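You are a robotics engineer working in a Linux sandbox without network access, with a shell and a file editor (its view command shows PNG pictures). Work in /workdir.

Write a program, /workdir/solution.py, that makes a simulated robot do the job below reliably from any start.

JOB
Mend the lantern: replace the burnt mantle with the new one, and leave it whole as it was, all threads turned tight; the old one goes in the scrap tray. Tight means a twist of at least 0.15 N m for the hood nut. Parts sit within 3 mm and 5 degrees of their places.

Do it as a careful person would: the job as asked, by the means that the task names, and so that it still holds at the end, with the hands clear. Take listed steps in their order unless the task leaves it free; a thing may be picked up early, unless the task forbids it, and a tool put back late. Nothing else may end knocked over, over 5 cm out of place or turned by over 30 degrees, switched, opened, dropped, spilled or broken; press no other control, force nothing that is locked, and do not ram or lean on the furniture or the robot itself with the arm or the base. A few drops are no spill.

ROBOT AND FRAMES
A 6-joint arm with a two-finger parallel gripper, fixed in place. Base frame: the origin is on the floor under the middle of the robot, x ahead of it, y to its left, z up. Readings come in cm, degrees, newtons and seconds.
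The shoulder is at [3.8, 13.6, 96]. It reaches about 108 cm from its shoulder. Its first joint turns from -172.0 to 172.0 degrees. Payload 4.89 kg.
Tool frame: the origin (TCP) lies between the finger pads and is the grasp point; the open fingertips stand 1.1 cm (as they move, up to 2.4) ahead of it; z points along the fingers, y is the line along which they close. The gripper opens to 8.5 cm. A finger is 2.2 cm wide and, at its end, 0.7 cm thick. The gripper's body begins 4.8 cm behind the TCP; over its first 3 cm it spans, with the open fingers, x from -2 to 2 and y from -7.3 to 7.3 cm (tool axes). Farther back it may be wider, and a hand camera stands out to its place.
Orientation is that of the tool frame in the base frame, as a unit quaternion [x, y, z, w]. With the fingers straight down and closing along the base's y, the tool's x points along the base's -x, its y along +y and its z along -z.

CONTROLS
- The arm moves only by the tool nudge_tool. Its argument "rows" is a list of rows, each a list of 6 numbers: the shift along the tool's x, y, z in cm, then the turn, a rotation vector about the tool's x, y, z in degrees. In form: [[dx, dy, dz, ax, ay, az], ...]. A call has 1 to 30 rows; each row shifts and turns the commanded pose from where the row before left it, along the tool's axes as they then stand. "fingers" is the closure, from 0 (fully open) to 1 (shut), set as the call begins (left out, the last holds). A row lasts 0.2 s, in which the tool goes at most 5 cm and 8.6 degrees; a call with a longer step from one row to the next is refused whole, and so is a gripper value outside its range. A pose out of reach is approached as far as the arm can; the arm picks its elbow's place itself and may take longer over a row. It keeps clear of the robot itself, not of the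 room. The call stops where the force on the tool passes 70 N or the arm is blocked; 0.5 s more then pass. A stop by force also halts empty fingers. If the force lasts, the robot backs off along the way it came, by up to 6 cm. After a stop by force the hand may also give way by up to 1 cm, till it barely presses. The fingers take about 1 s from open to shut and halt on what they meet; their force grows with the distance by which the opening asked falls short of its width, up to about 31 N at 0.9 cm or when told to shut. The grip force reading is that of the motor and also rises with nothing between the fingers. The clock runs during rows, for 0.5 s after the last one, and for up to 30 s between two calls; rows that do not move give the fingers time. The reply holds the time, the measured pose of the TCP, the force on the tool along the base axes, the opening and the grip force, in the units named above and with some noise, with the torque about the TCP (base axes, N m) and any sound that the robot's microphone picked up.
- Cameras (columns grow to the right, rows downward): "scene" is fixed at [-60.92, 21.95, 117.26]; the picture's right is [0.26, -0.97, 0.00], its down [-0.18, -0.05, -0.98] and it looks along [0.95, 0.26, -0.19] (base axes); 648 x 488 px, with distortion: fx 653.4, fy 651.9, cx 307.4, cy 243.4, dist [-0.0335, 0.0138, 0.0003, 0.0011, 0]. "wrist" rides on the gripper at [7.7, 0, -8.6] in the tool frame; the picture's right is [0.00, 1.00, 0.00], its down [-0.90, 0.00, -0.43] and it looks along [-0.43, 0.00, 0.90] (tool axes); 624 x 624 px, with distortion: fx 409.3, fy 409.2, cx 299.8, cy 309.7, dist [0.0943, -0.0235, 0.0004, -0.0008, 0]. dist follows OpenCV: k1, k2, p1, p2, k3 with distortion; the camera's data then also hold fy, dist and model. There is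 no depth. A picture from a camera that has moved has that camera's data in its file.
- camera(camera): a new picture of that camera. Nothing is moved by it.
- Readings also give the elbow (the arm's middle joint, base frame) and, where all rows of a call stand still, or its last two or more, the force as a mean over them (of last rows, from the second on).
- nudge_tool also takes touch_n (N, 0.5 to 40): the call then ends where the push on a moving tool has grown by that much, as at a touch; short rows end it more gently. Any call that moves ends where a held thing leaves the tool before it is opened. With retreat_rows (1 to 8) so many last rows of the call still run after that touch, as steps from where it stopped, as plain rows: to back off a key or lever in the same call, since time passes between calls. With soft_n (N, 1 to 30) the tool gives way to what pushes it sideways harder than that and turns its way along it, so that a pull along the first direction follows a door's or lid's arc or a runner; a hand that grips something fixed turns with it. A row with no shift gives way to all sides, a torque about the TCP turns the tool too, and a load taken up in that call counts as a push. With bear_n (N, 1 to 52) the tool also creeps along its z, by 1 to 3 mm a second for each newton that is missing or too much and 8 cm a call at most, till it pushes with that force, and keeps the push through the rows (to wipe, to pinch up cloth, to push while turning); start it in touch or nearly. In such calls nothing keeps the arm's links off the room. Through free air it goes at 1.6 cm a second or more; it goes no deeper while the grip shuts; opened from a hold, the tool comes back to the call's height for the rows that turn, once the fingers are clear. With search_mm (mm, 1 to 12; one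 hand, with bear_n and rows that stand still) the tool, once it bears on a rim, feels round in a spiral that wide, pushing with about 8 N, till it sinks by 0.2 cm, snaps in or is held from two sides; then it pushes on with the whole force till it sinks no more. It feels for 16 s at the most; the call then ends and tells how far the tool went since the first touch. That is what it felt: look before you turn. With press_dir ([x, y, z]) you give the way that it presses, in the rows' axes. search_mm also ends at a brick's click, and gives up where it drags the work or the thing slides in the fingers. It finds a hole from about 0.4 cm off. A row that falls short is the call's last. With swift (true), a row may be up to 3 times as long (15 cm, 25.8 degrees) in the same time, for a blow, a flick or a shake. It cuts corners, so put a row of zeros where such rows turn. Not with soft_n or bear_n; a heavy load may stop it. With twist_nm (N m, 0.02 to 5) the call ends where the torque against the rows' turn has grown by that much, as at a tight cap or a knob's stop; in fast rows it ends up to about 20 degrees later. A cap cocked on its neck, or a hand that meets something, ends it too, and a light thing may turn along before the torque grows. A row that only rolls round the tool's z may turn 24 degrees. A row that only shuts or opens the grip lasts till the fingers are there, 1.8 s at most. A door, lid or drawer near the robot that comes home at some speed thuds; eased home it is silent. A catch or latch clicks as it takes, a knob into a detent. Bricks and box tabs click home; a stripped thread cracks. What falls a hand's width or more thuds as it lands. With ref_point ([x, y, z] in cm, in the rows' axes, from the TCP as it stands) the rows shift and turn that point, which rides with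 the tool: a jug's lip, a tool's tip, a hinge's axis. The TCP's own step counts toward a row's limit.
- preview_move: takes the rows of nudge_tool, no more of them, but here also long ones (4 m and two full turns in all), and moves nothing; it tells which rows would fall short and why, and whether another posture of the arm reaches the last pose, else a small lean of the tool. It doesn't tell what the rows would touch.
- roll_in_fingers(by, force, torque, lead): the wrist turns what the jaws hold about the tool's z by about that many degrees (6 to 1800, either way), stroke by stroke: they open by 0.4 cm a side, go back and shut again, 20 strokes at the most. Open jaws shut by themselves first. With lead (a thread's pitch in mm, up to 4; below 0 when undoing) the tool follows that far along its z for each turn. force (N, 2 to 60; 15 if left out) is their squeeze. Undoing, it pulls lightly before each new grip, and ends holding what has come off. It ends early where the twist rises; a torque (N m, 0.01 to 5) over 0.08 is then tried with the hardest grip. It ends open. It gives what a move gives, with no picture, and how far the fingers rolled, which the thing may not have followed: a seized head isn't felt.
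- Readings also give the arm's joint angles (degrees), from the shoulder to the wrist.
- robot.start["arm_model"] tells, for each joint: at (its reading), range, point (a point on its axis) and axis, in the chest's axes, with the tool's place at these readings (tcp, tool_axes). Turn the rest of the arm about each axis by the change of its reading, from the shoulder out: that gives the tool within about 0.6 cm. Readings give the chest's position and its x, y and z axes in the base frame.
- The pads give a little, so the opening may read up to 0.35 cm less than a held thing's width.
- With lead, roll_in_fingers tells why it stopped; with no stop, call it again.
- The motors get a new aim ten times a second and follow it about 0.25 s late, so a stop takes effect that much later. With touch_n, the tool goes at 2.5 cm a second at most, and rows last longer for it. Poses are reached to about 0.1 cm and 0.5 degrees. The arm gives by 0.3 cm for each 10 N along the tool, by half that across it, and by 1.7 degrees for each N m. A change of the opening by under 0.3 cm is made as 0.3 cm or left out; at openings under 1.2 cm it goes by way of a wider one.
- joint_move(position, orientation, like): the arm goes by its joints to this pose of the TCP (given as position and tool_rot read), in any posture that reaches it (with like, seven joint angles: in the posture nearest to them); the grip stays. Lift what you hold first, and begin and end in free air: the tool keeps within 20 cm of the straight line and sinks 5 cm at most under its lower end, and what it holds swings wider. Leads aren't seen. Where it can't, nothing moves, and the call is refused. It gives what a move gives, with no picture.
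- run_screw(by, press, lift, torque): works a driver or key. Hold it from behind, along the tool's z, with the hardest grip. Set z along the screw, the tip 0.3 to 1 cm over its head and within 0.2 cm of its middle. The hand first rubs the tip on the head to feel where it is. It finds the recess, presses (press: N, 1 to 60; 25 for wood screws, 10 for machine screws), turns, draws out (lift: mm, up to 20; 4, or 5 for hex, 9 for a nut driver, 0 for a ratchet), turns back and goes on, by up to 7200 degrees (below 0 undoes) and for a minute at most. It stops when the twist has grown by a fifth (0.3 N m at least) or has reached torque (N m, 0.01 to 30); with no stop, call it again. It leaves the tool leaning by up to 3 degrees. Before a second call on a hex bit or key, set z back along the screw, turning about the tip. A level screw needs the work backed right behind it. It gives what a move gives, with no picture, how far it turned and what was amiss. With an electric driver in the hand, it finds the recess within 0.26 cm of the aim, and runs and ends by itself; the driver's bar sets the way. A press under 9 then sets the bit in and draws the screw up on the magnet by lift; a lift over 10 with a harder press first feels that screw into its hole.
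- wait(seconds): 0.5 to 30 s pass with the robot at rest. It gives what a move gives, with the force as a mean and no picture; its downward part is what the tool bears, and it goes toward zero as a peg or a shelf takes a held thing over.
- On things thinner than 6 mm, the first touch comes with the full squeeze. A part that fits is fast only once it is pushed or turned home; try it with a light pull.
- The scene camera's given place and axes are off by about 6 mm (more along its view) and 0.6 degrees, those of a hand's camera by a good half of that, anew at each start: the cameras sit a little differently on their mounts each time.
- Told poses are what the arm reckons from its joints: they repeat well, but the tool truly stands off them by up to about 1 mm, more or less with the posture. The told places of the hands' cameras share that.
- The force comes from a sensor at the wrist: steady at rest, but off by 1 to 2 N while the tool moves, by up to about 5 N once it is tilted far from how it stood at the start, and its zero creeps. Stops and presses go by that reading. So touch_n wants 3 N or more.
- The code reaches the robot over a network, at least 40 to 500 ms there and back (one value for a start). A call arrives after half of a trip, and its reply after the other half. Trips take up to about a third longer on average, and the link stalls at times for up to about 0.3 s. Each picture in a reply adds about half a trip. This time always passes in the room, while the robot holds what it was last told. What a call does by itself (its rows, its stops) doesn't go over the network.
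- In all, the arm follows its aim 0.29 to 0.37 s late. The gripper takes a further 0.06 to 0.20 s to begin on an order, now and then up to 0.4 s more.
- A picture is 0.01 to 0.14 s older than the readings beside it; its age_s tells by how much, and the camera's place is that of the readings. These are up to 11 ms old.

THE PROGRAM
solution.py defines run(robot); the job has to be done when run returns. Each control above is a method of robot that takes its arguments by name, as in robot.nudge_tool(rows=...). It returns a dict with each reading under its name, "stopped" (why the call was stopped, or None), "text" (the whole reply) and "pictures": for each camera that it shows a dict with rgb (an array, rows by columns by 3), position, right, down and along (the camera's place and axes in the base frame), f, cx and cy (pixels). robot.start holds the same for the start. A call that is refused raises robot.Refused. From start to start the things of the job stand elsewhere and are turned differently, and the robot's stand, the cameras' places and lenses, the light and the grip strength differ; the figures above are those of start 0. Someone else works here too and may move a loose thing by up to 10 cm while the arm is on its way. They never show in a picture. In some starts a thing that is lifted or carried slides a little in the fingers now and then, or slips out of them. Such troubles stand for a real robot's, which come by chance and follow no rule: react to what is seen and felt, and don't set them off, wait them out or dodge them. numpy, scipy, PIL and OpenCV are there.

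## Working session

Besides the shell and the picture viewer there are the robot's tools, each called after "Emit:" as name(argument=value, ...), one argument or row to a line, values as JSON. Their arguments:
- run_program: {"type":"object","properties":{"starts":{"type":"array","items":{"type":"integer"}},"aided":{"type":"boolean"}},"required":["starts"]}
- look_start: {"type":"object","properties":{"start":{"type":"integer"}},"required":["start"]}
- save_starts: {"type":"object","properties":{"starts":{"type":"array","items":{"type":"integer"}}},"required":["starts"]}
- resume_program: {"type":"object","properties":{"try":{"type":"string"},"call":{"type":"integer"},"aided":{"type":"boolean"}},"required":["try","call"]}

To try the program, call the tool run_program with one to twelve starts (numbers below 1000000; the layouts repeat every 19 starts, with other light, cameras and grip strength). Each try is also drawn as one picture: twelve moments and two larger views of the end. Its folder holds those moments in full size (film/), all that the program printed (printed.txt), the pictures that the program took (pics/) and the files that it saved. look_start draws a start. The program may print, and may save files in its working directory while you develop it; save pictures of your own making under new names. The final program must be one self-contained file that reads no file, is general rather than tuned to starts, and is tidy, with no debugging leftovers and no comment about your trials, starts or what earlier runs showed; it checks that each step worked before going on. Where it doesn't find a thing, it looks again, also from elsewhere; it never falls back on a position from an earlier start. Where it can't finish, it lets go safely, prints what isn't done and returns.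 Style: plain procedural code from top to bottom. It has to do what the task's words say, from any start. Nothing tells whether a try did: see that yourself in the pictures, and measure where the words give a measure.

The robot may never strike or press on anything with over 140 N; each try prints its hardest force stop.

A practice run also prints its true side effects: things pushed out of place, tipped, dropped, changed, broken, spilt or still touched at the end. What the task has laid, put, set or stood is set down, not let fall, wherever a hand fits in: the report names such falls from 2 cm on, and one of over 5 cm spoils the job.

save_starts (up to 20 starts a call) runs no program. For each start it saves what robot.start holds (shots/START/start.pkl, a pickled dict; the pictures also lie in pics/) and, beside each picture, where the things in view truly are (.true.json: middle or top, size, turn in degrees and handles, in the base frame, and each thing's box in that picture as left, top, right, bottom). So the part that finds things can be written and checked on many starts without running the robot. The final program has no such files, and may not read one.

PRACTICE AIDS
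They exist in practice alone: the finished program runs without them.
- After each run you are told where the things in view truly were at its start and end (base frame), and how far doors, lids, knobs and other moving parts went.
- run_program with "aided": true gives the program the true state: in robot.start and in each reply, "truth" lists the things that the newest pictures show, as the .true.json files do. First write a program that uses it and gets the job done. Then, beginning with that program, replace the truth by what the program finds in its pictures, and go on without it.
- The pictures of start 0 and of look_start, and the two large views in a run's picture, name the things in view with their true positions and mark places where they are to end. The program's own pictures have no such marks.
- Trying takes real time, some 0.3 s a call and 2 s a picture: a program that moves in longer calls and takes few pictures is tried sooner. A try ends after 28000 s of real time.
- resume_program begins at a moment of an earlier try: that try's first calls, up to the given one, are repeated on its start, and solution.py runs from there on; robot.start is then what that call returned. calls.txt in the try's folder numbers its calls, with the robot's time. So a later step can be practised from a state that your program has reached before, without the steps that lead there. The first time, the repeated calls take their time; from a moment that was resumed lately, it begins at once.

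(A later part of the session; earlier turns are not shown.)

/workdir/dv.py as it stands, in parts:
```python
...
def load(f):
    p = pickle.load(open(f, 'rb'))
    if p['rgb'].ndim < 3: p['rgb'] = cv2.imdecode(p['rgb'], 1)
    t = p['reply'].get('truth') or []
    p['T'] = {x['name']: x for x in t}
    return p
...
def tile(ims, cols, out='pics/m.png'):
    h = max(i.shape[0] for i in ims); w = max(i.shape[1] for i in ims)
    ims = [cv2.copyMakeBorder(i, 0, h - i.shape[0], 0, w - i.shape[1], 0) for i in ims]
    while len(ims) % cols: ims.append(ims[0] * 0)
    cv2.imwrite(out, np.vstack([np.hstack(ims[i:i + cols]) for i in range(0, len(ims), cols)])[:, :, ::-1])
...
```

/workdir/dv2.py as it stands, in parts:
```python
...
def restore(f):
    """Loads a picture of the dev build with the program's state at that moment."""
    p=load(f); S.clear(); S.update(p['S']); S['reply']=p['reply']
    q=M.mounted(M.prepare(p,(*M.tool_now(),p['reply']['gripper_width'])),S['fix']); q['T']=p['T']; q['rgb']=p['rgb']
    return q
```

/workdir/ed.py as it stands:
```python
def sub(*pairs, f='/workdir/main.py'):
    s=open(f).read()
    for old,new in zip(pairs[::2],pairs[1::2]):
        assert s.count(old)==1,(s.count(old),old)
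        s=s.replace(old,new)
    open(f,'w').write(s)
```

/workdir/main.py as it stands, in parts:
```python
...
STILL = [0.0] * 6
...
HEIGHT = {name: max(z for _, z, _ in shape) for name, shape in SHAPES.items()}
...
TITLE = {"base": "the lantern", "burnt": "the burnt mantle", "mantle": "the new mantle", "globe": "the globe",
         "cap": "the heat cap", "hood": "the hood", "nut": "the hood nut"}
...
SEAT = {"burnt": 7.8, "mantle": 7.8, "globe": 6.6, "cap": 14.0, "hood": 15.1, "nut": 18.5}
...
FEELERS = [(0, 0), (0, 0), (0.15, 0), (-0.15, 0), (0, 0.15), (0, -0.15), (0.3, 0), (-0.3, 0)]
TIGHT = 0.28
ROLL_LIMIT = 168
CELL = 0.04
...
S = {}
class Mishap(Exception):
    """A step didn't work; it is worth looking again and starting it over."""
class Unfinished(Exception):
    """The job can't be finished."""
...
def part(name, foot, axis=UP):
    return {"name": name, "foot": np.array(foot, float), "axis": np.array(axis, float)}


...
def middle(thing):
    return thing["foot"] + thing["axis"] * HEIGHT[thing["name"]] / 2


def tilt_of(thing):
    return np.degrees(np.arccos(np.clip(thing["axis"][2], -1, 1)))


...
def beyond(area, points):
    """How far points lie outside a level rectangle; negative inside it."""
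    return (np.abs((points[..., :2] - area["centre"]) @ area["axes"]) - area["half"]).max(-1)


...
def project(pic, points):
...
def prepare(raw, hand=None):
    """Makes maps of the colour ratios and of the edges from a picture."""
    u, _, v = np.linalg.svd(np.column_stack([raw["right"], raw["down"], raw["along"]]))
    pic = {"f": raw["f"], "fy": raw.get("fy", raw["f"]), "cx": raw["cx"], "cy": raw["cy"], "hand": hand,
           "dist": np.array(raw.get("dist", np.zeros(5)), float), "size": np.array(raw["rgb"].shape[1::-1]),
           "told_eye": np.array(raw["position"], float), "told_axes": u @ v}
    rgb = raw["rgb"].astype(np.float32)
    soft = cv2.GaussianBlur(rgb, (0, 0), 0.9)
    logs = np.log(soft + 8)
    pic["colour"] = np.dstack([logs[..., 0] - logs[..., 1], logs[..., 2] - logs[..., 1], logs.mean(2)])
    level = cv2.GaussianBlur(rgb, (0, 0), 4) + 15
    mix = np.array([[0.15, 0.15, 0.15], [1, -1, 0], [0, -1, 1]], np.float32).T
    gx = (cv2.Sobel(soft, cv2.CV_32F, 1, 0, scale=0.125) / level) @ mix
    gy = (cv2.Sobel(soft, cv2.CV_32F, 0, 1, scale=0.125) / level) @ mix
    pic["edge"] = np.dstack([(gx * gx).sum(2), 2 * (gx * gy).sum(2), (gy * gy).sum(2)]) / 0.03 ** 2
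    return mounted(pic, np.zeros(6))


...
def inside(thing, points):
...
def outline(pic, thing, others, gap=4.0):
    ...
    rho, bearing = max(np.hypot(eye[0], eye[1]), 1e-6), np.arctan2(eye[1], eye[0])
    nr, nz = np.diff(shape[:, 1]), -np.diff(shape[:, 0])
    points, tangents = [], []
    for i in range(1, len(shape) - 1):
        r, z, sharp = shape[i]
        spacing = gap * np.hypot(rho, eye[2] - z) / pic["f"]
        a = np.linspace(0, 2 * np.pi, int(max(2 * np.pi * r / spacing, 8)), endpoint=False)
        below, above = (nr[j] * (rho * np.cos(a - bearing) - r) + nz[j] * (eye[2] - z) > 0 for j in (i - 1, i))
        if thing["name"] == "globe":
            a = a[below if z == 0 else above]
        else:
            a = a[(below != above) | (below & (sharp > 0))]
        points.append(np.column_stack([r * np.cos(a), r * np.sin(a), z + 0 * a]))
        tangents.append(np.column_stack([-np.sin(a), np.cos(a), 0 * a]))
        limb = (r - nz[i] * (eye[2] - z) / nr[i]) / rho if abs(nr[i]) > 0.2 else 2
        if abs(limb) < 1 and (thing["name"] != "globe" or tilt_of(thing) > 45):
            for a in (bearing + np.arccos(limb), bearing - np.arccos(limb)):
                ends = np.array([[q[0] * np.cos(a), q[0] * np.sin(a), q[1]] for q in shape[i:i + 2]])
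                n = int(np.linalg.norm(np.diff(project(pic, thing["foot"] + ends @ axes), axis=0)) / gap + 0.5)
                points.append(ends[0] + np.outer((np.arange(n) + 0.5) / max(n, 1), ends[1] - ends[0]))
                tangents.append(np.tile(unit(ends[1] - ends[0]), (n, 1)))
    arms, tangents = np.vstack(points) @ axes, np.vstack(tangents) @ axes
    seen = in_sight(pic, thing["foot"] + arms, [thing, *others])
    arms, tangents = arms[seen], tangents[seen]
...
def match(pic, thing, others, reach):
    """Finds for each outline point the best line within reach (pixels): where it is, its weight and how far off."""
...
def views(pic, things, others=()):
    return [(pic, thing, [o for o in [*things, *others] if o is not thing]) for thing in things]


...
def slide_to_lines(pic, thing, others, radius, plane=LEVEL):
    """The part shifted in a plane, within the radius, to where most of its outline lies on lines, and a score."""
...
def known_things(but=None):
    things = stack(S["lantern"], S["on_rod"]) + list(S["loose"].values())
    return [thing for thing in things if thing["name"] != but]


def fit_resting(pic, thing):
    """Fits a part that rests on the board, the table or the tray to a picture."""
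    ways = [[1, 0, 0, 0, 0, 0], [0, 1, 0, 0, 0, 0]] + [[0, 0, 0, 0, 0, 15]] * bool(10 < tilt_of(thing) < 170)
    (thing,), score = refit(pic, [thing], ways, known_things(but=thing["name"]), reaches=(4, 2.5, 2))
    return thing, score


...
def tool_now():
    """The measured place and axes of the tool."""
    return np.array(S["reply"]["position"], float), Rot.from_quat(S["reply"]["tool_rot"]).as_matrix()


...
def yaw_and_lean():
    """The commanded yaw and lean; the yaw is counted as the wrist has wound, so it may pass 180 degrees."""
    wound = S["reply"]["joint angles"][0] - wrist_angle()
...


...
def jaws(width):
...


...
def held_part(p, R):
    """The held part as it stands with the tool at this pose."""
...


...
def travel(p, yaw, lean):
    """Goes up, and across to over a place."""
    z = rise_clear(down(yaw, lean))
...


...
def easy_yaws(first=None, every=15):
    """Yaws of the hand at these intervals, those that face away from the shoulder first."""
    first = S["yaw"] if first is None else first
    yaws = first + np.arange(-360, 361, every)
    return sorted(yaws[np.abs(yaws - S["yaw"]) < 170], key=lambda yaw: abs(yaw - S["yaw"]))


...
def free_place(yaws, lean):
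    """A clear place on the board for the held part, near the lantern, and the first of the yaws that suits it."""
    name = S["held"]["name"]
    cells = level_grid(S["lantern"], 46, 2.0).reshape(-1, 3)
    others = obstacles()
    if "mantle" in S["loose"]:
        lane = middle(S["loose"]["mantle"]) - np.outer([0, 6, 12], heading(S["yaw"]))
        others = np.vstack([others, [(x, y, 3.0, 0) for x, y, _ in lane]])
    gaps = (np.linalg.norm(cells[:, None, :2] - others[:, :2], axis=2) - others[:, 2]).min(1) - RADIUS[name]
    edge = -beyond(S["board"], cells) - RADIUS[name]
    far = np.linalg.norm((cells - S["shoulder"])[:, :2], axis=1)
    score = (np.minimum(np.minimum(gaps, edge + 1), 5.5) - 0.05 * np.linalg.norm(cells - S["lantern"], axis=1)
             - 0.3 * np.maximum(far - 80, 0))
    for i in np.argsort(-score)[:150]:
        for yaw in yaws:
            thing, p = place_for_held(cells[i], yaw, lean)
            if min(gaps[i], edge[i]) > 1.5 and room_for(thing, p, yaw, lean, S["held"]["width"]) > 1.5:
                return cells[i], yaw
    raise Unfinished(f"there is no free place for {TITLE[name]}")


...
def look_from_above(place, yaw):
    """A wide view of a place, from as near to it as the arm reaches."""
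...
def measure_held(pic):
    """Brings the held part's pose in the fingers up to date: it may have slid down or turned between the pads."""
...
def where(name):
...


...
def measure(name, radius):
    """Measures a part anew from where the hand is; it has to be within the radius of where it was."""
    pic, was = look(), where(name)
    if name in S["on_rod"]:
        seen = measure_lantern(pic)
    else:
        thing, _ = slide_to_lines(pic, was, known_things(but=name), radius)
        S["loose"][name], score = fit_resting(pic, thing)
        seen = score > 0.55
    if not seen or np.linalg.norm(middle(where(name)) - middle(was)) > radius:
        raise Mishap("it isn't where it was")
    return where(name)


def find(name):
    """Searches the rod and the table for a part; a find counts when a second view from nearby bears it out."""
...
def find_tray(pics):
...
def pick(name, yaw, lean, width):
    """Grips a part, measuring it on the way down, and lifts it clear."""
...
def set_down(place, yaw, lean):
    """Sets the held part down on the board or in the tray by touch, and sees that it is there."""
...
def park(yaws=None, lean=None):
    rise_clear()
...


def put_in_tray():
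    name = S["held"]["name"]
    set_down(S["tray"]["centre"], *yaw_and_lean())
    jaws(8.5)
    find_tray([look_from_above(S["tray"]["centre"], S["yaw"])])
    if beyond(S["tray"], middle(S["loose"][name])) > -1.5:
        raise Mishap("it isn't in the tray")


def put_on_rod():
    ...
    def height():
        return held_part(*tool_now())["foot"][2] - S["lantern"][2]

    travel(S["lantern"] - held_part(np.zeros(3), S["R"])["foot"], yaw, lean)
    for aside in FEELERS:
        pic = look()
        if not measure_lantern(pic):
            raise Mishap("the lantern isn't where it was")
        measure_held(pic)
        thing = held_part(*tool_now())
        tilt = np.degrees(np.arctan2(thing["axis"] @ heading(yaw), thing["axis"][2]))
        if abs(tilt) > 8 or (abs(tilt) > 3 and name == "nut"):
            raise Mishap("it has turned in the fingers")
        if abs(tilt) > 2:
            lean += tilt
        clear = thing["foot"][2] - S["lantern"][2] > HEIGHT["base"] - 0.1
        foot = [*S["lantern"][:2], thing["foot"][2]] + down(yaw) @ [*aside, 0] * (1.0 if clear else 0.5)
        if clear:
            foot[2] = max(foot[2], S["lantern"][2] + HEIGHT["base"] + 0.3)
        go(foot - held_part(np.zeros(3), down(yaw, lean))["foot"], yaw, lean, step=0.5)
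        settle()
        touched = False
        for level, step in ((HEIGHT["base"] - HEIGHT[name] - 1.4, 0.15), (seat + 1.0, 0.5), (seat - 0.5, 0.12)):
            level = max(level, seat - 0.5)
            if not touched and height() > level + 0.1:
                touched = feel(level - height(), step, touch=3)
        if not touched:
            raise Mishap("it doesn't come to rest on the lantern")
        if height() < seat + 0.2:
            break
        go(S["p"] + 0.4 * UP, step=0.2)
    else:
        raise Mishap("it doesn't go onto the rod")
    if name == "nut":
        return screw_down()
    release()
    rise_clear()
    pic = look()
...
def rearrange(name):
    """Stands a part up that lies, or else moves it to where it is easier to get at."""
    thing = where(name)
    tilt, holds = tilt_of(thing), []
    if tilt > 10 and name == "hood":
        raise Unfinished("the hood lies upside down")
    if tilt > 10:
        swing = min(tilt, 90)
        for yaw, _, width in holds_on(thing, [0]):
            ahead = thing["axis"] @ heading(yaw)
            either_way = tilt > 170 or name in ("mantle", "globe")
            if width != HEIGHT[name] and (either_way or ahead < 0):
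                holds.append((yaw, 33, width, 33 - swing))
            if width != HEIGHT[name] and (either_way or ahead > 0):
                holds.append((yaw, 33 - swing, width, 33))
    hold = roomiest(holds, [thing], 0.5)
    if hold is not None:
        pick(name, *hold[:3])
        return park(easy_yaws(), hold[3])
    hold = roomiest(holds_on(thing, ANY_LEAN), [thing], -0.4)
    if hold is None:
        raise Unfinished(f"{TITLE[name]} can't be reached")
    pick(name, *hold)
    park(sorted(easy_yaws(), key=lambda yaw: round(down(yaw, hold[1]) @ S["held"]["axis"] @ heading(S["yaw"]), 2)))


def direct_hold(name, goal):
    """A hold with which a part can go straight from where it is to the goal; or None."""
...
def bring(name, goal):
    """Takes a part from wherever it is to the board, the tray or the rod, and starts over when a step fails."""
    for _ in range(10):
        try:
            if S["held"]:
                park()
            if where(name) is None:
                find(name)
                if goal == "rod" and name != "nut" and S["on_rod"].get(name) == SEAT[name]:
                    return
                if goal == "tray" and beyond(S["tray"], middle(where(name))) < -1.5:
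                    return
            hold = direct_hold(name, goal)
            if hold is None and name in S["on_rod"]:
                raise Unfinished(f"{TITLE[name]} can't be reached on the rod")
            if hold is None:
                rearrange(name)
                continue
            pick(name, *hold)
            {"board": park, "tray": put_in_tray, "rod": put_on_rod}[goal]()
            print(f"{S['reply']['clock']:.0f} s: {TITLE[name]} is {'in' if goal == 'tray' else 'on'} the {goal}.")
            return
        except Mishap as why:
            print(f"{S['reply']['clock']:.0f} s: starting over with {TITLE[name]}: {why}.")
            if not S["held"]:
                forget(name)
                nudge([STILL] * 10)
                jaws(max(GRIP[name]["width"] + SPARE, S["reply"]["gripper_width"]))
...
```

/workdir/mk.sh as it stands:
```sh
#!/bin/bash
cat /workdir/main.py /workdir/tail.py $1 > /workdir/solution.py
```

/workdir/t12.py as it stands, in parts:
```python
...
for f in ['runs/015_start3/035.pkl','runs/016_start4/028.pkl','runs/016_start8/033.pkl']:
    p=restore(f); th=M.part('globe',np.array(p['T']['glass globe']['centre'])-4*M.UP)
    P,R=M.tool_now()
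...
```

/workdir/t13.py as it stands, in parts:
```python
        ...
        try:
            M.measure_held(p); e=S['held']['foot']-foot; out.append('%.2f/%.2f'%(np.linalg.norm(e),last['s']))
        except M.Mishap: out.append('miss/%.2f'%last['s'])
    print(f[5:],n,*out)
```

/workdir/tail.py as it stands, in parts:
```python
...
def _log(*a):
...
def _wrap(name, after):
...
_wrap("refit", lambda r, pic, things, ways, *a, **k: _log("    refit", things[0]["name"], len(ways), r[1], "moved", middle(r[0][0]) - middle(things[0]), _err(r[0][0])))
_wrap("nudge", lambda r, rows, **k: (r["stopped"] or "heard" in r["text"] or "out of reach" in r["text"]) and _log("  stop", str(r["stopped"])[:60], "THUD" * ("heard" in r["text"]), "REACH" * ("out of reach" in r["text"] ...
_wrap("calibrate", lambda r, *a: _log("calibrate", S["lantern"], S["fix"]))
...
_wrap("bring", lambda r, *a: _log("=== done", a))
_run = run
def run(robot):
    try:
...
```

View /workdir/pics/m.png

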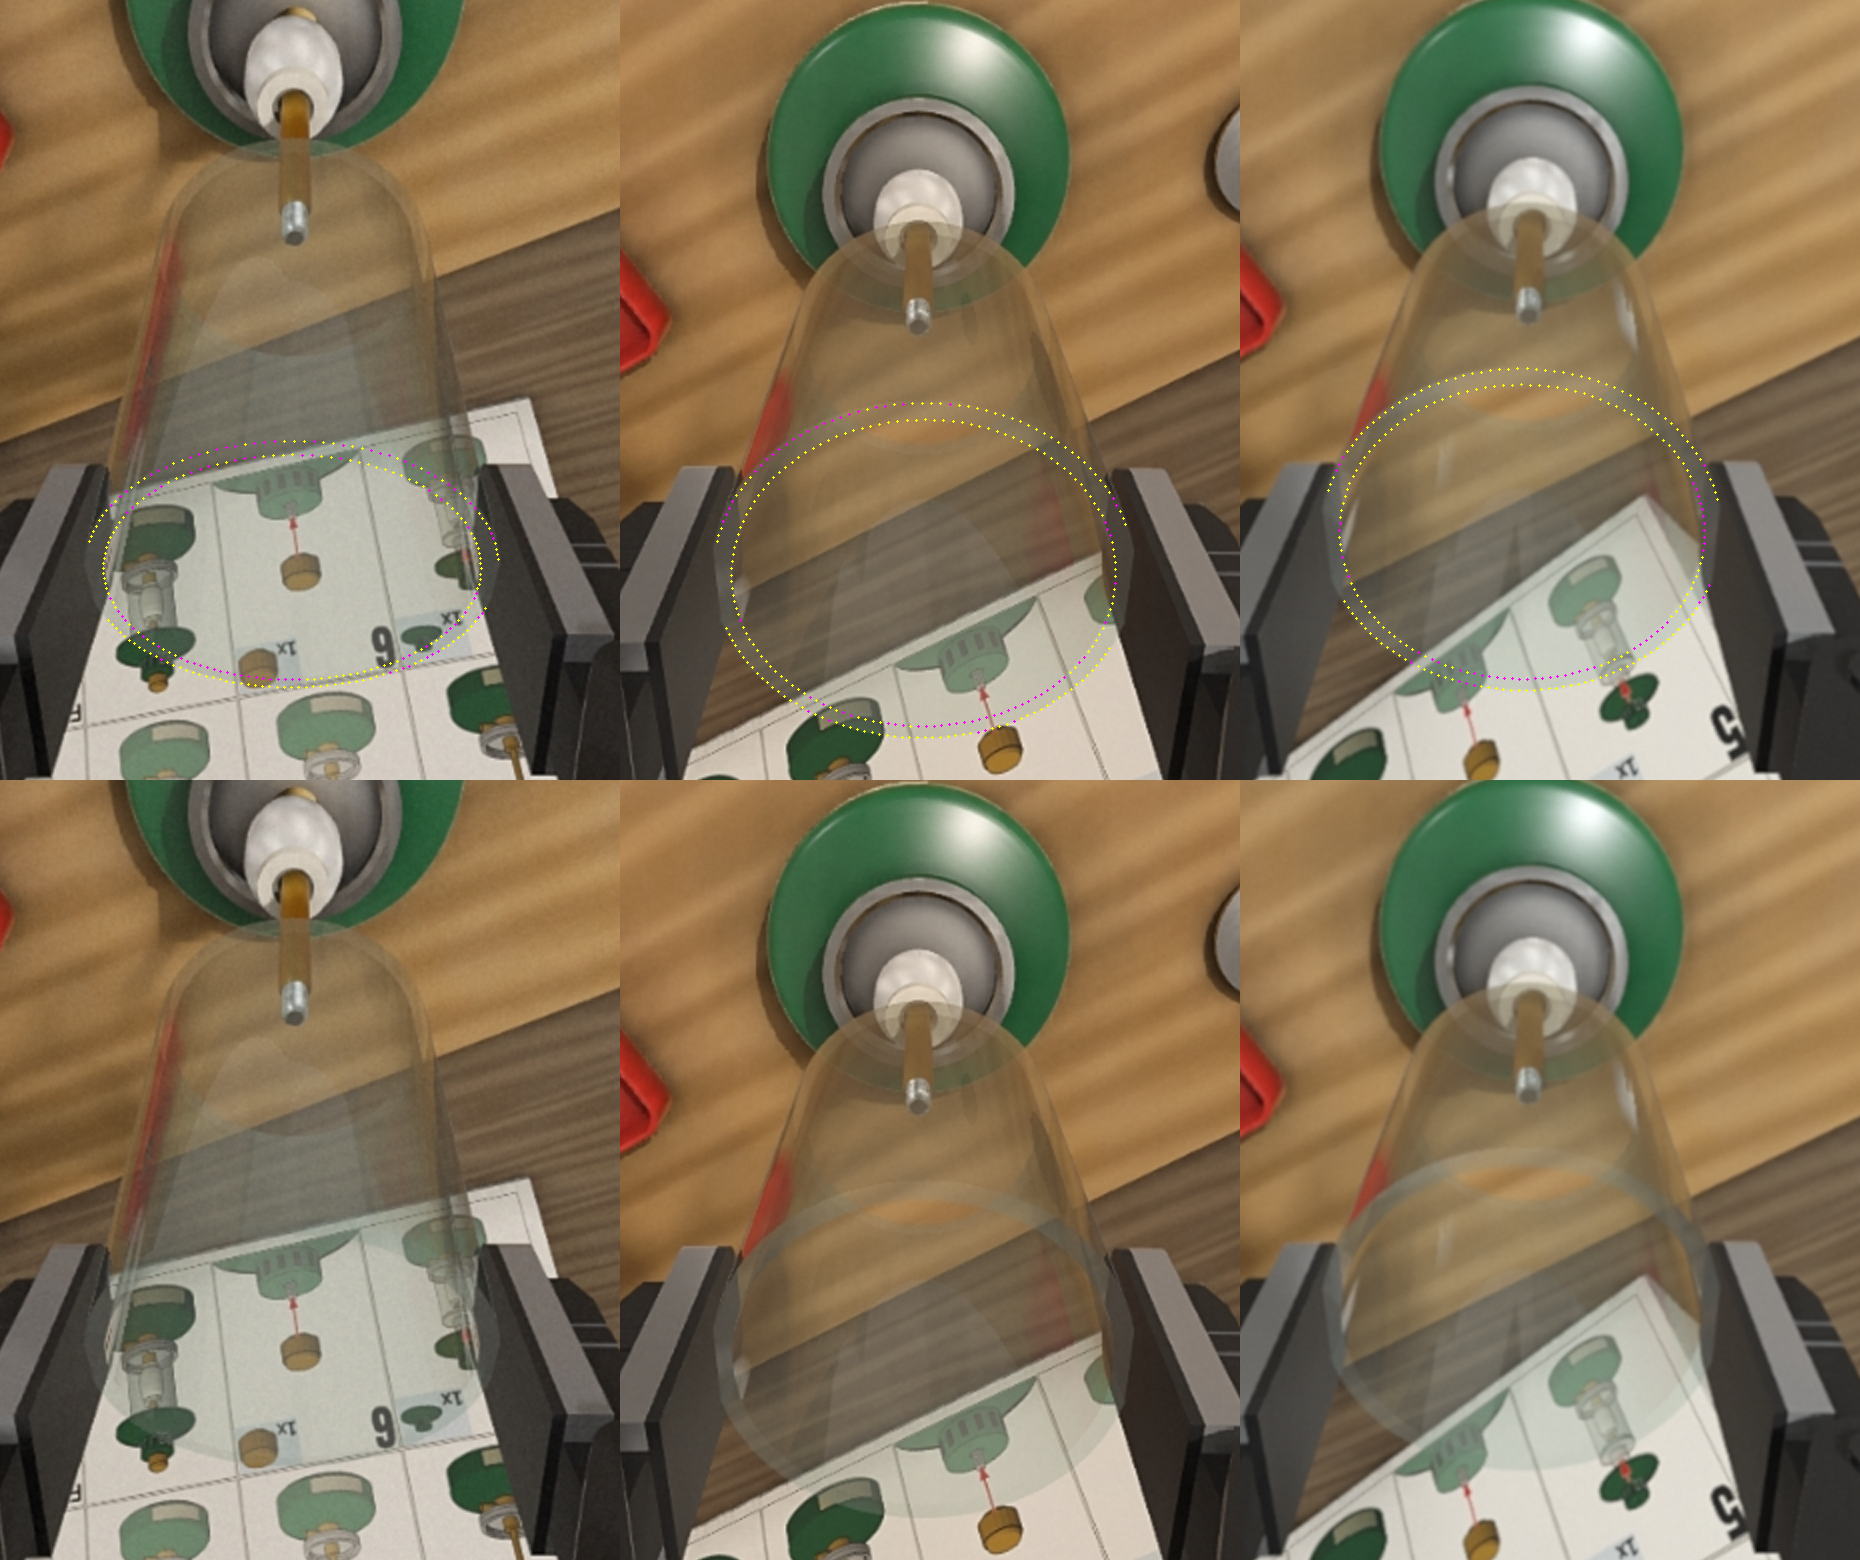

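```bash
cd /workdir; cat > t14.py <<'E'
import sys,re
src=open('main.py').read()
v=sys.argv[1]
if 'f' in v: src=src.replace('a = a[below if z == 0 else above]','a = a[(below | (above & (r > 2.8))) if z == 0 else above]')
if 'l' in v: src=src.replace(''' and (thing["name"] != "globe" or tilt_of(thing) > 45)''',''' and (thing["name"] != "globe" or r > 2.8)''')
import types
m=types.ModuleType('main'); exec(src,m.__dict__); sys.modules['main']=m
from dv2 import *
rng=np.random.default_rng(0)
last={}
o=M.refit
def rf(*a,**k):
    r=o(*a,**k); last['s']=max(last.get('s',0),r[1]); return r
M.refit=rf
loose=[];seat=[]
for f in sorted(glob.glob('runs/01[56]_*/*.pkl')):
    d=load(f); h=d['S']['held']
    if 'glass globe' not in d['T']: continue
    c=np.array(d['T']['glass globe']['centre'])
    if h and h['name']=='globe':
        p=restore(f); n=h['name']; P,R=M.tool_now()
        foot=(c-M.HEIGHT[n]/2*M.UP-P)@R
        out=[]
        for k in range(6):
            a=rng.uniform(0,6.3); dd=np.array([np.cos(a),0,np.sin(a)])*(0,0.3,0.5,0.5,0.7,0.9)[k]
            S['held']=dict(h,foot=foot+dd); last.clear()
            try:
                M.measure_held(p); e=S['held']['foot']-foot; out.append('%.2f/%.2f'%(np.linalg.norm(e),last['s']))
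            except M.Mishap: out.append('miss/%.2f'%last['s'])
        print(f[5:],n,*out)
    elif np.linalg.norm((c-d['reply']['position'])[:2])<8 and 'cap' not in d['S']['on_rod'] and 'wood' in d['S'] and not h:
        p=restore(f); th=M.part('globe',c-4*M.UP)
        t,s=M.fit_resting(p,th)
        (loose if c[2]<80 else seat).append('%.2f/%.2f'%(np.linalg.norm(t['foot']-th['foot']),s))
print('loose',*loose);print('seat',*seat)
E
for v in x f; do OMP_NUM_THREADS=1 python t14.py $v > /tmp/o_$v & done; wait; for v in l fl; do OMP_NUM_THREADS=1 python t14.py $v > /tmp/o_$v & done; wait; for v in x f l fl; do echo == $v; cat /tmp/o_$v; done
```

```text
== x
015_start0/065.pkl globe 0.08/0.71 0.08/0.71 0.08/0.71 0.08/0.71 0.08/0.71 0.97/0.63
015_start3/035.pkl globe 0.13/0.67 0.78/0.59 0.76/0.60 0.23/0.63 0.73/0.60 miss/0.54
016_start4/028.pkl globe 0.07/0.76 0.07/0.76 0.07/0.75 0.07/0.76 0.07/0.76 0.07/0.75
016_start6/028.pkl globe 0.08/0.70 0.08/0.70 0.09/0.70 0.08/0.70 0.08/0.70 0.08/0.70
016_start8/033.pkl globe 0.09/0.79 0.09/0.78 0.09/0.79 0.09/0.79 0.09/0.79 0.09/0.79
016_start8/034.pkl globe 0.09/0.80 0.09/0.81 0.09/0.81 0.09/0.80 0.09/0.81 0.09/0.81
loose 0.09/0.96 0.09/0.89 0.09/0.62 0.14/0.95 0.11/0.94 0.13/0.86 0.16/0.70 0.07/0.97 0.06/0.89 0.06/0.89 0.06/0.97 0.04/0.94 0.08/0.71 0.13/0.94 0.15/0.96 0.17/0.94
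seat 0.03/0.95 0.04/0.63 0.08/0.86 0.06/0.63 0.06/0.87 0.07/0.37 0.13/0.91 0.11/0.62 0.11/0.88 0.02/0.44 0.04/0.93 0.03/0.83 0.11/0.87 0.08/0.30 0.07/0.84 0.04/0.76 0.05/0.80 0.10/0.47 0.13/0.90 0.14/0.83 0.11/0.87 0.11/0.27
== f
015_start0/065.pkl globe 0.06/0.71 0.06/0.71 0.06/0.71 0.06/0.71 0.06/0.71 miss/0.59
015_start3/035.pkl globe 0.11/0.71 miss/0.55 0.29/0.55 0.35/0.59 miss/0.56 miss/0.53
016_start4/028.pkl globe 0.03/0.74 0.03/0.74 0.03/0.74 0.03/0.74 0.03/0.73 0.03/0.74
016_start6/028.pkl globe 0.08/0.70 0.08/0.70 0.08/0.70 0.08/0.70 0.08/0.70 0.08/0.70
016_start8/033.pkl globe 0.04/0.81 0.04/0.81 0.04/0.81 0.04/0.81 0.04/0.81 0.04/0.81
016_start8/034.pkl globe 0.09/0.76 0.09/0.76 0.09/0.76 0.09/0.76 0.09/0.76 0.09/0.76
loose 0.09/0.96 0.09/0.91 0.09/0.66 0.15/0.94 0.11/0.95 0.14/0.87 0.16/0.71 0.07/0.97 0.06/0.90 0.06/0.89 0.06/0.97 0.04/0.94 0.08/0.74 0.13/0.94 0.14/0.95 0.15/0.89
seat 0.03/0.95 0.04/0.65 0.09/0.87 0.07/0.67 0.07/0.87 0.06/0.42 0.14/0.90 0.09/0.62 0.11/0.88 0.01/0.53 0.04/0.95 0.02/0.82 0.11/0.88 0.06/0.36 0.07/0.87 0.04/0.78 0.05/0.83 0.10/0.54 0.13/0.93 0.15/0.84 0.11/0.88 0.09/0.30
== l
015_start0/065.pkl globe 0.06/0.72 0.06/0.72 0.06/0.72 0.06/0.72 0.06/0.72 miss/0.60
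015_start3/035.pkl globe 0.25/0.65 0.28/0.64 0.28/0.64 0.28/0.65 0.23/0.59 miss/0.55
016_start4/028.pkl globe 0.04/0.70 0.04/0.70 0.04/0.70 0.04/0.70 0.04/0.70 0.04/0.70
016_start6/028.pkl globe 0.12/0.75 0.13/0.74 0.13/0.74 0.12/0.75 0.13/0.74 0.12/0.75
016_start8/033.pkl globe 0.05/0.79 0.05/0.79 0.05/0.79 0.05/0.79 0.05/0.79 0.05/0.79
016_start8/034.pkl globe 0.10/0.80 0.10/0.80 0.09/0.80 0.10/0.80 0.10/0.80 0.10/0.80
loose 0.09/0.96 0.09/0.86 0.09/0.63 0.14/0.93 0.11/0.93 0.13/0.85 0.16/0.74 0.07/0.94 0.06/0.85 0.07/0.88 0.06/0.95 0.04/0.90 0.08/0.74 0.13/0.93 0.14/0.92 0.15/0.91
seat 0.03/0.92 0.04/0.63 0.08/0.83 0.06/0.66 0.06/0.83 0.07/0.39 0.13/0.88 0.10/0.65 0.11/0.84 0.01/0.49 0.04/0.92 0.03/0.82 0.11/0.84 0.07/0.30 0.07/0.83 0.04/0.76 0.05/0.79 0.09/0.44 0.13/0.89 0.14/0.82 0.11/0.85 0.10/0.28
== fl
015_start0/065.pkl globe 0.05/0.76 0.05/0.76 0.05/0.76 0.05/0.76 0.04/0.76 0.33/0.62
015_start3/035.pkl globe 0.11/0.73 0.28/0.63 0.28/0.62 0.24/0.63 0.24/0.62 0.14/0.71
016_start4/028.pkl globe 0.02/0.74 0.02/0.74 0.02/0.74 0.02/0.74 0.02/0.74 0.02/0.74
016_start6/028.pkl globe 0.08/0.67 0.08/0.67 0.08/0.67 0.08/0.67 0.08/0.67 0.08/0.67
016_start8/033.pkl globe 0.03/0.80 0.03/0.80 0.03/0.80 0.03/0.80 0.03/0.80 0.03/0.80
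016_start8/034.pkl globe 0.10/0.75 0.10/0.75 0.10/0.75 0.10/0.75 0.10/0.75 0.10/0.75
loose 0.09/0.96 0.09/0.88 0.09/0.67 0.15/0.94 0.11/0.96 0.14/0.87 0.16/0.75 0.07/0.94 0.06/0.87 0.06/0.88 0.06/0.95 0.05/0.91 0.08/0.76 0.13/0.94 0.14/0.93 0.15/0.86
seat 0.03/0.93 0.04/0.66 0.09/0.85 0.06/0.68 0.07/0.84 0.08/0.45 0.13/0.88 0.09/0.65 0.10/0.84 0.01/0.54 0.04/0.94 0.02/0.82 0.11/0.85 0.04/0.37 0.07/0.85 0.04/0.77 0.05/0.82 0.09/0.53 0.13/0.91 0.15/0.84 0.11/0.87 0.03/0.28
```

```bash
cd /workdir; ls runs/015_start0 | grep -v pkl; grep -n " 60[4-9]\.\| 610\." runs/015_start0/calls.txt | cut -c1-260 | head; grep -il "left the\|slip\|lost" runs/01[23]_*/printed.txt; grep -h -i -B2 "left the" runs/01[23]_*/printed.txt | cut -c1-220 | head -20
```

```text
calls.txt
film
film.png
log.txt
pics
printed.txt
solution.py
352:352 605.0 s nudge_tool
353:353 606.8 s nudge_tool
354:354 609.6 s nudge_tool
runs/012_start11/printed.txt
runs/012_start3/printed.txt
runs/012_start8/printed.txt
runs/013_start14/printed.txt
runs/013_start4/printed.txt
runs/013_start5/printed.txt
runs/013_start9/printed.txt
   mantle_picked 276.4 off [-0.02 -0.01  4.18] tilt 1 w 1.95 
   mantle_raised 279.1 off [-0.02 -0.03  4.19] tilt 1 w 1.95 
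   !! 281.4 [39.6, 76.89, 100.34] 1.44 ['heard: thud', 'stopped in row 6: the held thing left the tool; the commanded pose is now the measured one']
--
   !! 240.6 [49.99, 67.5, 95.12] 5.31 ['stopped in row 4: the held thing left the tool; the commanded pose is now the measured one']
--
   !! 460.2 [23.94, 71.52, 94.28] 0.0 ['stopped in row 6: the held thing left the tool; the commanded pose is now the measured one']
```

```bash
cd /workdir; python - <<'E'
from ed import sub
sub('''        if thing["name"] == "globe":
            a = a[below if z == 0 else above]
        else:
            a = a[(below != above) | (below & (sharp > 0))]
''','''        a = a[(below != above) | (below & (sharp > 0))]
''',
''' and (thing["name"] != "globe" or tilt_of(thing) > 45):''',''':''',
'''        seen = score > 0.55
''','''        seen = score > 0.5
''',
'''    """Yaws of the hand at these intervals, those that face away from the shoulder first."""
    first = S["yaw"] if first is None else first
    yaws = first + np.arange(-360, 361, every)
    return sorted(yaws[np.abs(yaws - S["yaw"]) < 170], key=lambda yaw: abs(yaw - S["yaw"]))
''','''    """Yaws of the hand at these intervals, those that face away from the shoulder first; a retry shifts the order."""
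    first = S["yaw"] if first is None else first
    yaws = first + np.arange(-360, 361, every)
    return sorted(yaws[np.abs(yaws - S["yaw"]) < 170], key=lambda yaw: abs(yaw - S["yaw"] - S["swing"]))
''',
'''    name = S["held"]["name"]
    set_down(S["tray"]["centre"], *yaw_and_lean())
    jaws(8.5)
    find_tray([look_from_above(S["tray"]["centre"], S["yaw"])])
    if beyond(S["tray"], middle(S["loose"][name])) > -1.5:
        raise Mishap("it isn't in the tray")
''','''    """Looks where the tray is now, sets the held part down in it, and sees that it is inside."""
    name, (yaw, lean) = S["held"]["name"], yaw_and_lean()
    find_tray([look_from_above(S["tray"]["centre"], yaw)])
    set_down(S["tray"]["centre"], yaw, lean)
    if not seen_in_tray(name):
        raise Mishap("it isn't in the tray")
''',
'''def put_in_tray():
''','''def seen_in_tray(name):
    pic = look_from_above(S["tray"]["centre"], S["yaw"])
    thing, score = fit_resting(pic, slide_to_lines(pic, S["loose"][name], known_things(but=name), 1.5)[0])
    find_tray([pic])
    return score > 0.5 and beyond(S["tray"], middle(thing)) < -1.5


def put_in_tray():
''',
'''        thing = held_part(*tool_now())
        tilt =''','''        thing = held_part(*tool_now())
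        if np.linalg.norm((thing["foot"] - S["lantern"])[:2]) > 1.5:
            travel(S["lantern"] - held_part(np.zeros(3), S["R"])["foot"], yaw, lean)
            continue
        tilt =''',
'''        if height() < seat + 0.2:
''','''        if height() < seat + (0.2 if name == "nut" else 0.35):
''',
'''    for _ in range(10):
        try:
            if S["held"]:
                park()
            if where(name) is None:
                find(name)
                if goal == "rod" and name != "nut" and S["on_rod"].get(name) == SEAT[name]:
                    return
                if goal == "tray" and beyond(S["tray"], middle(where(name))) < -1.5:
                    return
            hold = direct_hold(name, goal)
            if hold is None and name in S["on_rod"]:
                raise Unfinished(f"{TITLE[name]} can't be reached on the rod")
            if hold is None:
                rearrange(name)
                continue
            pick(name, *hold)
''','''    for S["swing"] in RETRY_SWINGS:
        try:
            if S["held"] and goal == "rod":
                park()
            if not S["held"] and where(name) is None:
                find(name)
                if goal == "rod" and name != "nut" and S["on_rod"].get(name) == SEAT[name]:
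                    return
                if goal == "tray" and beyond(S["tray"], middle(where(name))) < -1.5:
                    return
            if not S["held"]:
                hold = direct_hold(name, goal)
                if hold is None:
                    rearrange(name)
                    continue
                pick(name, *hold)
''',
'''    tilt, holds = tilt_of(thing), []
''','''    tilt, holds = tilt_of(thing), []
    if name in S["on_rod"]:
        raise Unfinished(f"{TITLE[name]} can't be reached on the rod")
''',
'''TIGHT = 0.28
''','''RETRY_SWINGS = (0, 0, 30, -30, 0, 60, -60, 0, 30, -30, 90, -90)
TIGHT = 0.28
''')
sub('''_wrap("nudge", lambda r, rows, **k: (r["stopped"] or "heard" in r["text"] or "out of reach" in r["text"]) and _log(''','''_nudge = nudge
def nudge(rows, **k):
    try:
        return _nudge(rows, **k)
    finally:
        r = S["reply"]; (r["stopped"] or "heard" in r["text"] or "out of reach" in r["text"]) and _log(''',
'''r["wrist_torque"][2], r["gripper_width"]))''','''r["wrist_torque"][2], r["gripper_width"])''',
'''_run = run
''','''_print = print
def print(*a, **k):
    _print(*a, **k)
    if "file" not in k: _log("PRINT", *a)
_run = run
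''',f='/workdir/tail.py')
E
cat > drop.py <<'E'


# ======== development: deliberate drops
import os as _os
_rng = np.random.default_rng(int.from_bytes(_os.urandom(4), "big"))
_DROP = {"names": DROP_NAMES, "when": None, "goal": None}
_n2, _b2, _g2 = nudge, bring, go
def bring(name, goal):
    _DROP["when"] = _rng.uniform(8, 34) if (name, goal) in _DROP["names"] else None
    return _b2(name, goal)
def nudge(rows, **k):
    if S["held"] and _DROP["when"] is not None and "fingers" not in k and S["p"][2] > 0:
        way = np.cumsum(np.linalg.norm(np.array(rows)[:, :3], axis=1))
        if way[-1] > _DROP["when"]:
            n = int(np.searchsorted(way, _DROP["when"])) + 1
            _DROP["when"] = None
            _n2(rows[:n], **k)
            w = S["held"]["width"]
            print("DROP", S["held"]["name"], np.round(S["p"] - S["lantern"], 1).tolist())
            _n2([STILL], fingers=1 - min(w + 0.6, 8.5) / 8.5)
            return _n2([STILL] * 2, fingers=1 - (w - 0.55) / 8.5)
        _DROP["when"] -= way[-1]
    return _n2(rows, **k)
E
mkd() { (echo; echo "DROP_NAMES = $1"; cat drop.py) > /tmp/d.py; ./mk.sh /tmp/d.py; }; declare -f mkd > fn.sh
mkd '[("nut","board"),("hood","board"),("cap","board"),("globe","board"),("burnt","tray")]'
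```

```text
(no output)
```

Emit:
run_program(
  starts=[1,2,5],
  aided=true,
)

```text
start 1: the program ran to its end; ended at 175 s after 94 calls; force stops 0; side effects: none; picture: runs/017_start1/film.png
truly, at the start (base frame, cm): new mantle middle [16.2, 77.5, 75.8], turned -122.0 degrees; glass globe middle [28.0, 73.5, 84.1], turned 0.0 degrees; lantern hood middle [28.0, 73.5, 90.3], turned 0.0 degrees; hood nut middle [28.0, 73.5, 92.8], turned 0.0 degrees; burnt mantle middle [28.0, 73.5, 83.6], turned 0.0 degrees; scrap top [50.0, 68.5, 73.9], turned 0.0 degrees
truly, at the end (base frame, cm): new mantle middle [16.2, 77.5, 75.8], turned -122.0 degrees; glass globe middle [28.1, 73.5, 84.1], turned 0.0 degrees; lantern hood middle [28.1, 73.5, 90.3], turned 0.0 degrees; hood nut middle [13.4, 76.2, 74.3], turned -84.0 degrees; burnt mantle middle [28.1, 73.5, 83.6], turned 0.0 degrees; scrap top [50.0, 68.5, 73.9], turned 0.0 degrees; lantern base middle [28.1, 73.5, 83.3], turned 0.0 degrees; mending board middle [28.0, 73.5, 72.7], turned 0.0 degrees
DROP nut [-14.7, 2.7, 23.5]
156 s: starting over with the hood nut: it slipped out of the fingers.
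Stopped: the hood nut can't be reached. Not done: the hood nut to the board, the hood to the board, the heat cap to the board, the globe to the board, the burnt mantle to the tray, the new mantle to the rod, the globe to the rod, the heat cap to the rod, the hood to the rod, the hood nut to the rod.

start 2: the program ran to its end; ended at 563 s after 293 calls; force stops 0; side effects: none; picture: runs/017_start2/film.png
truly, at the start (base frame, cm): new mantle middle [17.3, 79.6, 75.8], turned 156.0 degrees; glass globe middle [38.0, 73.5, 84.1], turned 0.0 degrees; heat cap middle [38.0, 73.5, 88.6], turned 0.0 degrees; lantern hood middle [38.0, 73.5, 90.3], turned 0.0 degrees; hood nut middle [38.0, 73.5, 92.8], turned 0.0 degrees; burnt mantle middle [38.0, 73.5, 83.6], turned 0.0 degrees; scrap top [60.0, 68.5, 73.9], turned 0.0 degrees
truly, at the end (base frame, cm): new mantle middle [17.3, 79.6, 75.8], turned 156.0 degrees; glass globe middle [38.9, 73.4, 84.1], turned -1.0 degrees; heat cap middle [38.8, 73.4, 88.6], turned -1.0 degrees; lantern hood middle [38.8, 73.4, 90.3], turned -3.0 degrees; hood nut middle [27.3, 67.3, 74.6], turned -114.0 degrees; burnt mantle middle [38.9, 73.4, 83.6], turned -1.0 degrees; scrap top [60.0, 68.5, 73.9], turned 0.0 degrees; lantern base middle [38.9, 73.4, 83.3], turned -1.0 degrees; mending board middle [38.0, 73.5, 72.7], turned 0.0 degrees
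DROP nut [-7.8, -3.9, 23.5]
170 s: starting over with the hood nut: it slipped out of the fingers.
202 s: starting over with the hood nut: it isn't where it was.
235 s: starting over with the hood nut: it isn't where it was.
268 s: starting over with the hood nut: it isn't where it was.
340 s: starting over with the hood nut: it isn't where it was.
414 s: starting over with the hood nut: it isn't where it was.
439 s: starting over with the hood nut: it isn't where it was.
465 s: starting over with the hood nut: it isn't where it was.
496 s: starting over with the hood nut: it isn't where it was.
Stopped: the hood nut didn't get to the board. Not done: the hood nut to the board, the hood to the board, the heat cap to the board, the globe to the board, the burnt mantle to the tray, the new mantle to the rod, the globe to the rod, the heat cap to the rod, the hood to the rod, the hood nut to the rod.

start 5: the program ran to its end; ended at 190 s after 119 calls; force stops 0; side effects: none; picture: runs/017_start5/film.png
truly, at the start (base frame, cm): new mantle middle [25.4, 70.6, 75.8], turned -54.0 degrees; glass globe middle [43.0, 78.5, 84.1], turned 0.0 degrees; lantern hood middle [43.0, 78.5, 90.3], turned 0.0 degrees; hood nut middle [43.0, 78.5, 92.8], turned 0.0 degrees; burnt mantle middle [43.0, 78.5, 83.6], turned 0.0 degrees; scrap top [65.0, 73.5, 73.9], turned 0.0 degrees
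truly, at the end (base frame, cm): new mantle middle [25.4, 70.6, 75.8], turned -54.0 degrees; glass globe middle [43.1, 78.5, 84.1], turned 0.0 degrees; lantern hood middle [43.1, 78.5, 90.3], turned 0.0 degrees; hood nut middle [36.3, 74.8, 74.6], turned 161.0 degrees; burnt mantle middle [43.0, 78.5, 83.6], turned 0.0 degrees; scrap top [65.0, 73.5, 73.9], turned 0.0 degrees; lantern base middle [43.0, 78.5, 83.3], turned 0.0 degrees; mending board middle [43.0, 78.5, 72.7], turned 0.0 degrees
DROP nut [-8.0, -10.0, 8.7]
152 s: starting over with the hood nut: it slipped out of the fingers.
175 s: starting over with the hood nut: the fingers didn't shut on the nut.
Stopped: the hood nut can't be reached. Not done: the hood nut to the board, the hood to the board, the heat cap to the board, the globe to the board, the burnt mantle to the tray, the new mantle to the rod, the globe to the rod, the heat cap to the rod, the hood to the rod, the hood nut to the rod.
```

```bash
cd /workdir; for r in 1 2 5; do echo == $r; awk '/DROP/{f=1} f' runs/017_start$r/log.txt | awk '!/refit/ || $5>0.62' | cut -c1-135 | head -24; done
```

```text
== 1
 152.9 PRINT DROP nut [-14.7, 2.7, 23.5]
 154.3   stop None THUD  [13.39, 76.24, 96.98] [0.2, 0.2, 0.4] -0.01 2.84
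 155.8 PRINT 156 s: starting over with the hood nut: it slipped out of the fingers.
 166.6 look 8 look_from_above<lookouts [26.23, 67.75, 103.38] [73.0, 0.0]
 166.6     refit base 2 0.84 moved [0.05, -0.05, 0.0] ('err', [-0.02, -0.03, -0.09], 'tilt', 0, 0)
 168.3 look 9 find<bring [28.06, 73.45, 96.94] [73.0, 0.0]
 168.3     refit base 2 1.0 moved [-0.02, 0.05, 0.0] ('err', [-0.05, 0.02, -0.09], 'tilt', 0, 0)
 170.4 look 10 look_from_above<lookouts [11.61, 70.45, 103.35] [73.0, 0.0]
 170.4     refit nut 2 0.95 moved [0.04, -0.03, 0.0] ('err', [0.05, 0.01, -0.05], 'tilt', 0, 0)
 172.8 look 11 look_from_above<find [14.87, 70.37, 103.41] [103.0, 0.0]
 172.8     refit nut 3 0.84 moved [-0.03, -0.06, 0.0] ('err', [-0.02, 0.07, 0.34], 'tilt', 90, 0)
 172.8     refit nut 3 0.84 moved [0.01, -0.04, 0.0] ('err', [0.01, 0.08, 0.34], 'tilt', 90, 0)
 172.8     refit nut 3 0.91 moved [-0.15, 0.06, 0.0] ('err', [0.01, 0.19, 0.34], 'tilt', 90, 0)
 172.8     refit nut 3 0.82 moved [-0.04, 0.06, 0.0] ('err', [-0.04, 0.02, 0.34], 'tilt', 90, 0)
 172.8 hold None
 172.8 hold None
 172.8 PRINT Stopped: the hood nut can't be reached. Not done: the hood nut to the board, the hood to the board, the heat cap to the bo
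== 2
 166.6 PRINT DROP nut [-7.8, -3.9, 23.5]
 168.0   stop None THUD  [30.1, 69.55, 97.05] [0.3, -0.1, -0.1] 0.0 2.84
 169.7 PRINT 170 s: starting over with the hood nut: it slipped out of the fingers.
 178.4 look 8 look_from_above<lookouts [35.52, 68.01, 103.51] [66.0, -0.0]
 178.4     refit base 2 0.73 moved [0.05, 0.19, 0.0] ('err', [-0.03, 0.13, -0.09], 'tilt', 0, 0)
 180.4 look 9 find<bring [37.97, 73.64, 97.06] [66.0, -0.0]
 180.4     refit base 2 0.74 moved [-0.07, -0.23, 0.0] ('err', [-0.09, -0.11, -0.09], 'tilt', 0, 0)
 182.8 look 10 look_from_above<lookouts [27.7, 64.1, 103.61] [66.0, -0.0]
 182.8     refit nut 2 0.9 moved [0.07, -0.06, 0.0] ('err', [-0.0, -0.06, -0.05], 'tilt', 0, 180)
 185.4 look 11 look_from_above<find [27.94, 67.44, 103.54] [96.0, -0.0]
 185.4     refit nut 3 0.87 moved [-0.06, 0.05, 0.0] ('err', [-0.06, -0.02, 0.34], 'tilt', 90, 180)
 185.4     refit nut 3 0.83 moved [-0.0, 0.06, 0.0] ('err', [-0.01, -0.01, 0.34], 'tilt', 90, 180)
 185.4     refit nut 3 0.83 moved [0.01, 0.03, 0.0] ('err', [0.01, -0.03, 0.34], 'tilt', 90, 180)
 185.4     refit nut 3 0.83 moved [-0.07, 0.02, 0.0] ('err', [-0.08, -0.04, 0.34], 'tilt', 90, 180)
 185.4 hold None
 185.4 hold [-73.33, 15.0, 2.25]
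 196.6 look 12 measure<pick [27.16, 73.74, 82.19] [-73.0, 15.0]
 201.5 look 13 measure<pick [27.06, 74.15, 76.23] [-73.0, 15.0]
 201.5 PRINT 202 s: starting over with the hood nut: it isn't where it was.
 216.1 look 14 look_from_above<lookouts [35.44, 67.93, 103.46] [66.0, -0.0]
 216.1     refit base 2 0.79 moved [0.43, -0.03, 0.0] ('err', [-0.06, -0.13, -0.09], 'tilt', 0, 0)
 218.1 look 15 find<bring [38.35, 73.37, 97.0] [66.0, -0.0]
 218.1     refit base 2 1.0 moved [-0.02, 0.08, 0.0] ('err', [-0.08, -0.05, -0.09], 'tilt', 0, 0)
 220.4 look 16 look_from_above<lookouts [24.66, 68.66, 103.47] [66.0, -0.0]
== 5
 149.9 PRINT DROP nut [-8.0, -10.0, 8.7]
 152.4 PRINT 152 s: starting over with the hood nut: it slipped out of the fingers.
 161.4 look 8 look_from_above<lookouts [40.48, 73.08, 103.58] [64.0, -0.0]
 161.4     refit base 2 0.88 moved [0.01, -0.07, 0.0] ('err', [0.16, -0.08, -0.07], 'tilt', 0, 0)
 162.8 look 9 find<bring [43.12, 78.41, 97.13] [64.0, -0.0]
 162.8     refit base 2 0.97 moved [-0.01, 0.1, 0.0] ('err', [0.15, 0.02, -0.07], 'tilt', 0, 0)
 162.8     refit nut 3 0.71 moved [0.06, 0.12, -0.27] ('err', [6.92, 3.84, 17.9], 'tilt', 0, 90)
 162.8 hold [63.7, 0.0, 2.25]
 166.3 look 10 measure<pick [43.09, 78.53, 97.68] [64.0, -0.0]
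 166.3     refit base 2 0.94 moved [0.01, -0.03, 0.0] ('err', [0.16, -0.01, -0.07], 'tilt', 0, 0)
 169.3 look 11 measure<pick [43.15, 78.51, 94.67] [64.0, -0.0]
 169.3     refit base 2 0.95 moved [-0.01, -0.01, 0.0] ('err', [0.15, -0.02, -0.07], 'tilt', 0, 0)
 174.7 PRINT 175 s: starting over with the hood nut: the fingers didn't shut on the nut.
 182.7 look 12 look_from_above<lookouts [40.51, 73.1, 103.48] [64.0, -0.0]
 182.7     refit base 2 0.88 moved [-0.03, -0.05, 0.0] ('err', [0.12, -0.08, -0.07], 'tilt', 0, 0)
 184.3 look 13 find<bring [43.15, 78.4, 96.95] [64.0, -0.0]
 184.3     refit base 2 0.98 moved [0.05, 0.08, 0.0] ('err', [0.17, 0.0, -0.07], 'tilt', 0, 0)
 184.3     refit nut 3 0.63 moved [0.04, 0.03, -0.07] ('err', [6.91, 3.73, 18.11], 'tilt', 0, 90)
 185.8 look 14 look_from_above<lookouts [40.54, 73.05, 103.48] [64.0, -0.0]
 185.8     refit nut 3 0.87 moved [0.08, 0.05, 0.0] ('err', [0.14, 0.02, 0.06], 'tilt', 90, 90)
 185.8     refit nut 3 0.9 moved [-0.09, 0.05, 0.0] ('err', [0.13, 0.03, 0.06], 'tilt', 90, 90)
 185.8     refit nut 3 0.87 moved [0.08, -0.12, 0.0] ('err', [0.14, 0.02, 0.06], 'tilt', 90, 90)
 185.8     refit nut 3 0.65 moved [0.01, -0.05, 0.0] ('err', [0.07, 0.09, 0.06], 'tilt', 90, 90)
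 188.0 look 15 look_from_above<find [36.86, 68.83, 103.5] [94.0, -0.0]
```

```bash
cd /workdir; cat >> dv2.py <<'E'
def zoom(p,c,views=(),half=40,sc=5):
    u=M.project(p,np.array(c,float)); 
    rgb=cv2.copyMakeBorder(p['rgb'],half,half,half,half,0)
    x,y=np.clip(np.round(u).astype(int),0,623)
    im=cv2.resize(rgb[y:y+2*half,x:x+2*half],None,fx=sc,fy=sc,interpolation=cv2.INTER_CUBIC)
    for _,th,oth in views:
        arms,n,goal,w,sh=M.match(p,th,oth,3)
        for v,ww,s in zip(M.project(p,th['foot']+arms),w,sh):
            cv2.circle(im,tuple(np.round((v-[x,y]+half+0.5)*sc-0.5).astype(int)),2,(0,255,255) if ww>0.4 and abs(s)<1.5 else (255,0,255),-1)
    return im
E
cat > t12.py <<'E'
from dv2 import *
ims=[]
for r,n in ((1,10),(1,11),(2,10),(2,11),(2,12),(2,13),(5,14),(5,15)):
    p=restore(f'runs/017_start{r}/{n:03d}.pkl'); c=p['T']['hood nut']['centre']
    ims.append(zoom(p,c,half=40 if n not in (12,13) else 80, sc=5 if n not in (12,13) else 2.5))
p=restore('runs/017_start5/009.pkl'); ims.append(zoom(p,S['lantern']+19*M.UP,M.views(p,[M.part('nut',S['lantern']+18.3*M.UP)],M.known_things()),half=80,sc=2.5))
ims.append(cv2.resize(p['rgb'],(400,400)))
p=restore('runs/017_start1/011.pkl');ims.append(cv2.resize(p['rgb'],(400,400)))
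p=restore('runs/017_start2/013.pkl');ims.append(cv2.resize(p['rgb'],(400,400)))
tile(ims,4)
E
python t12.py
```

```text
(no output)
```

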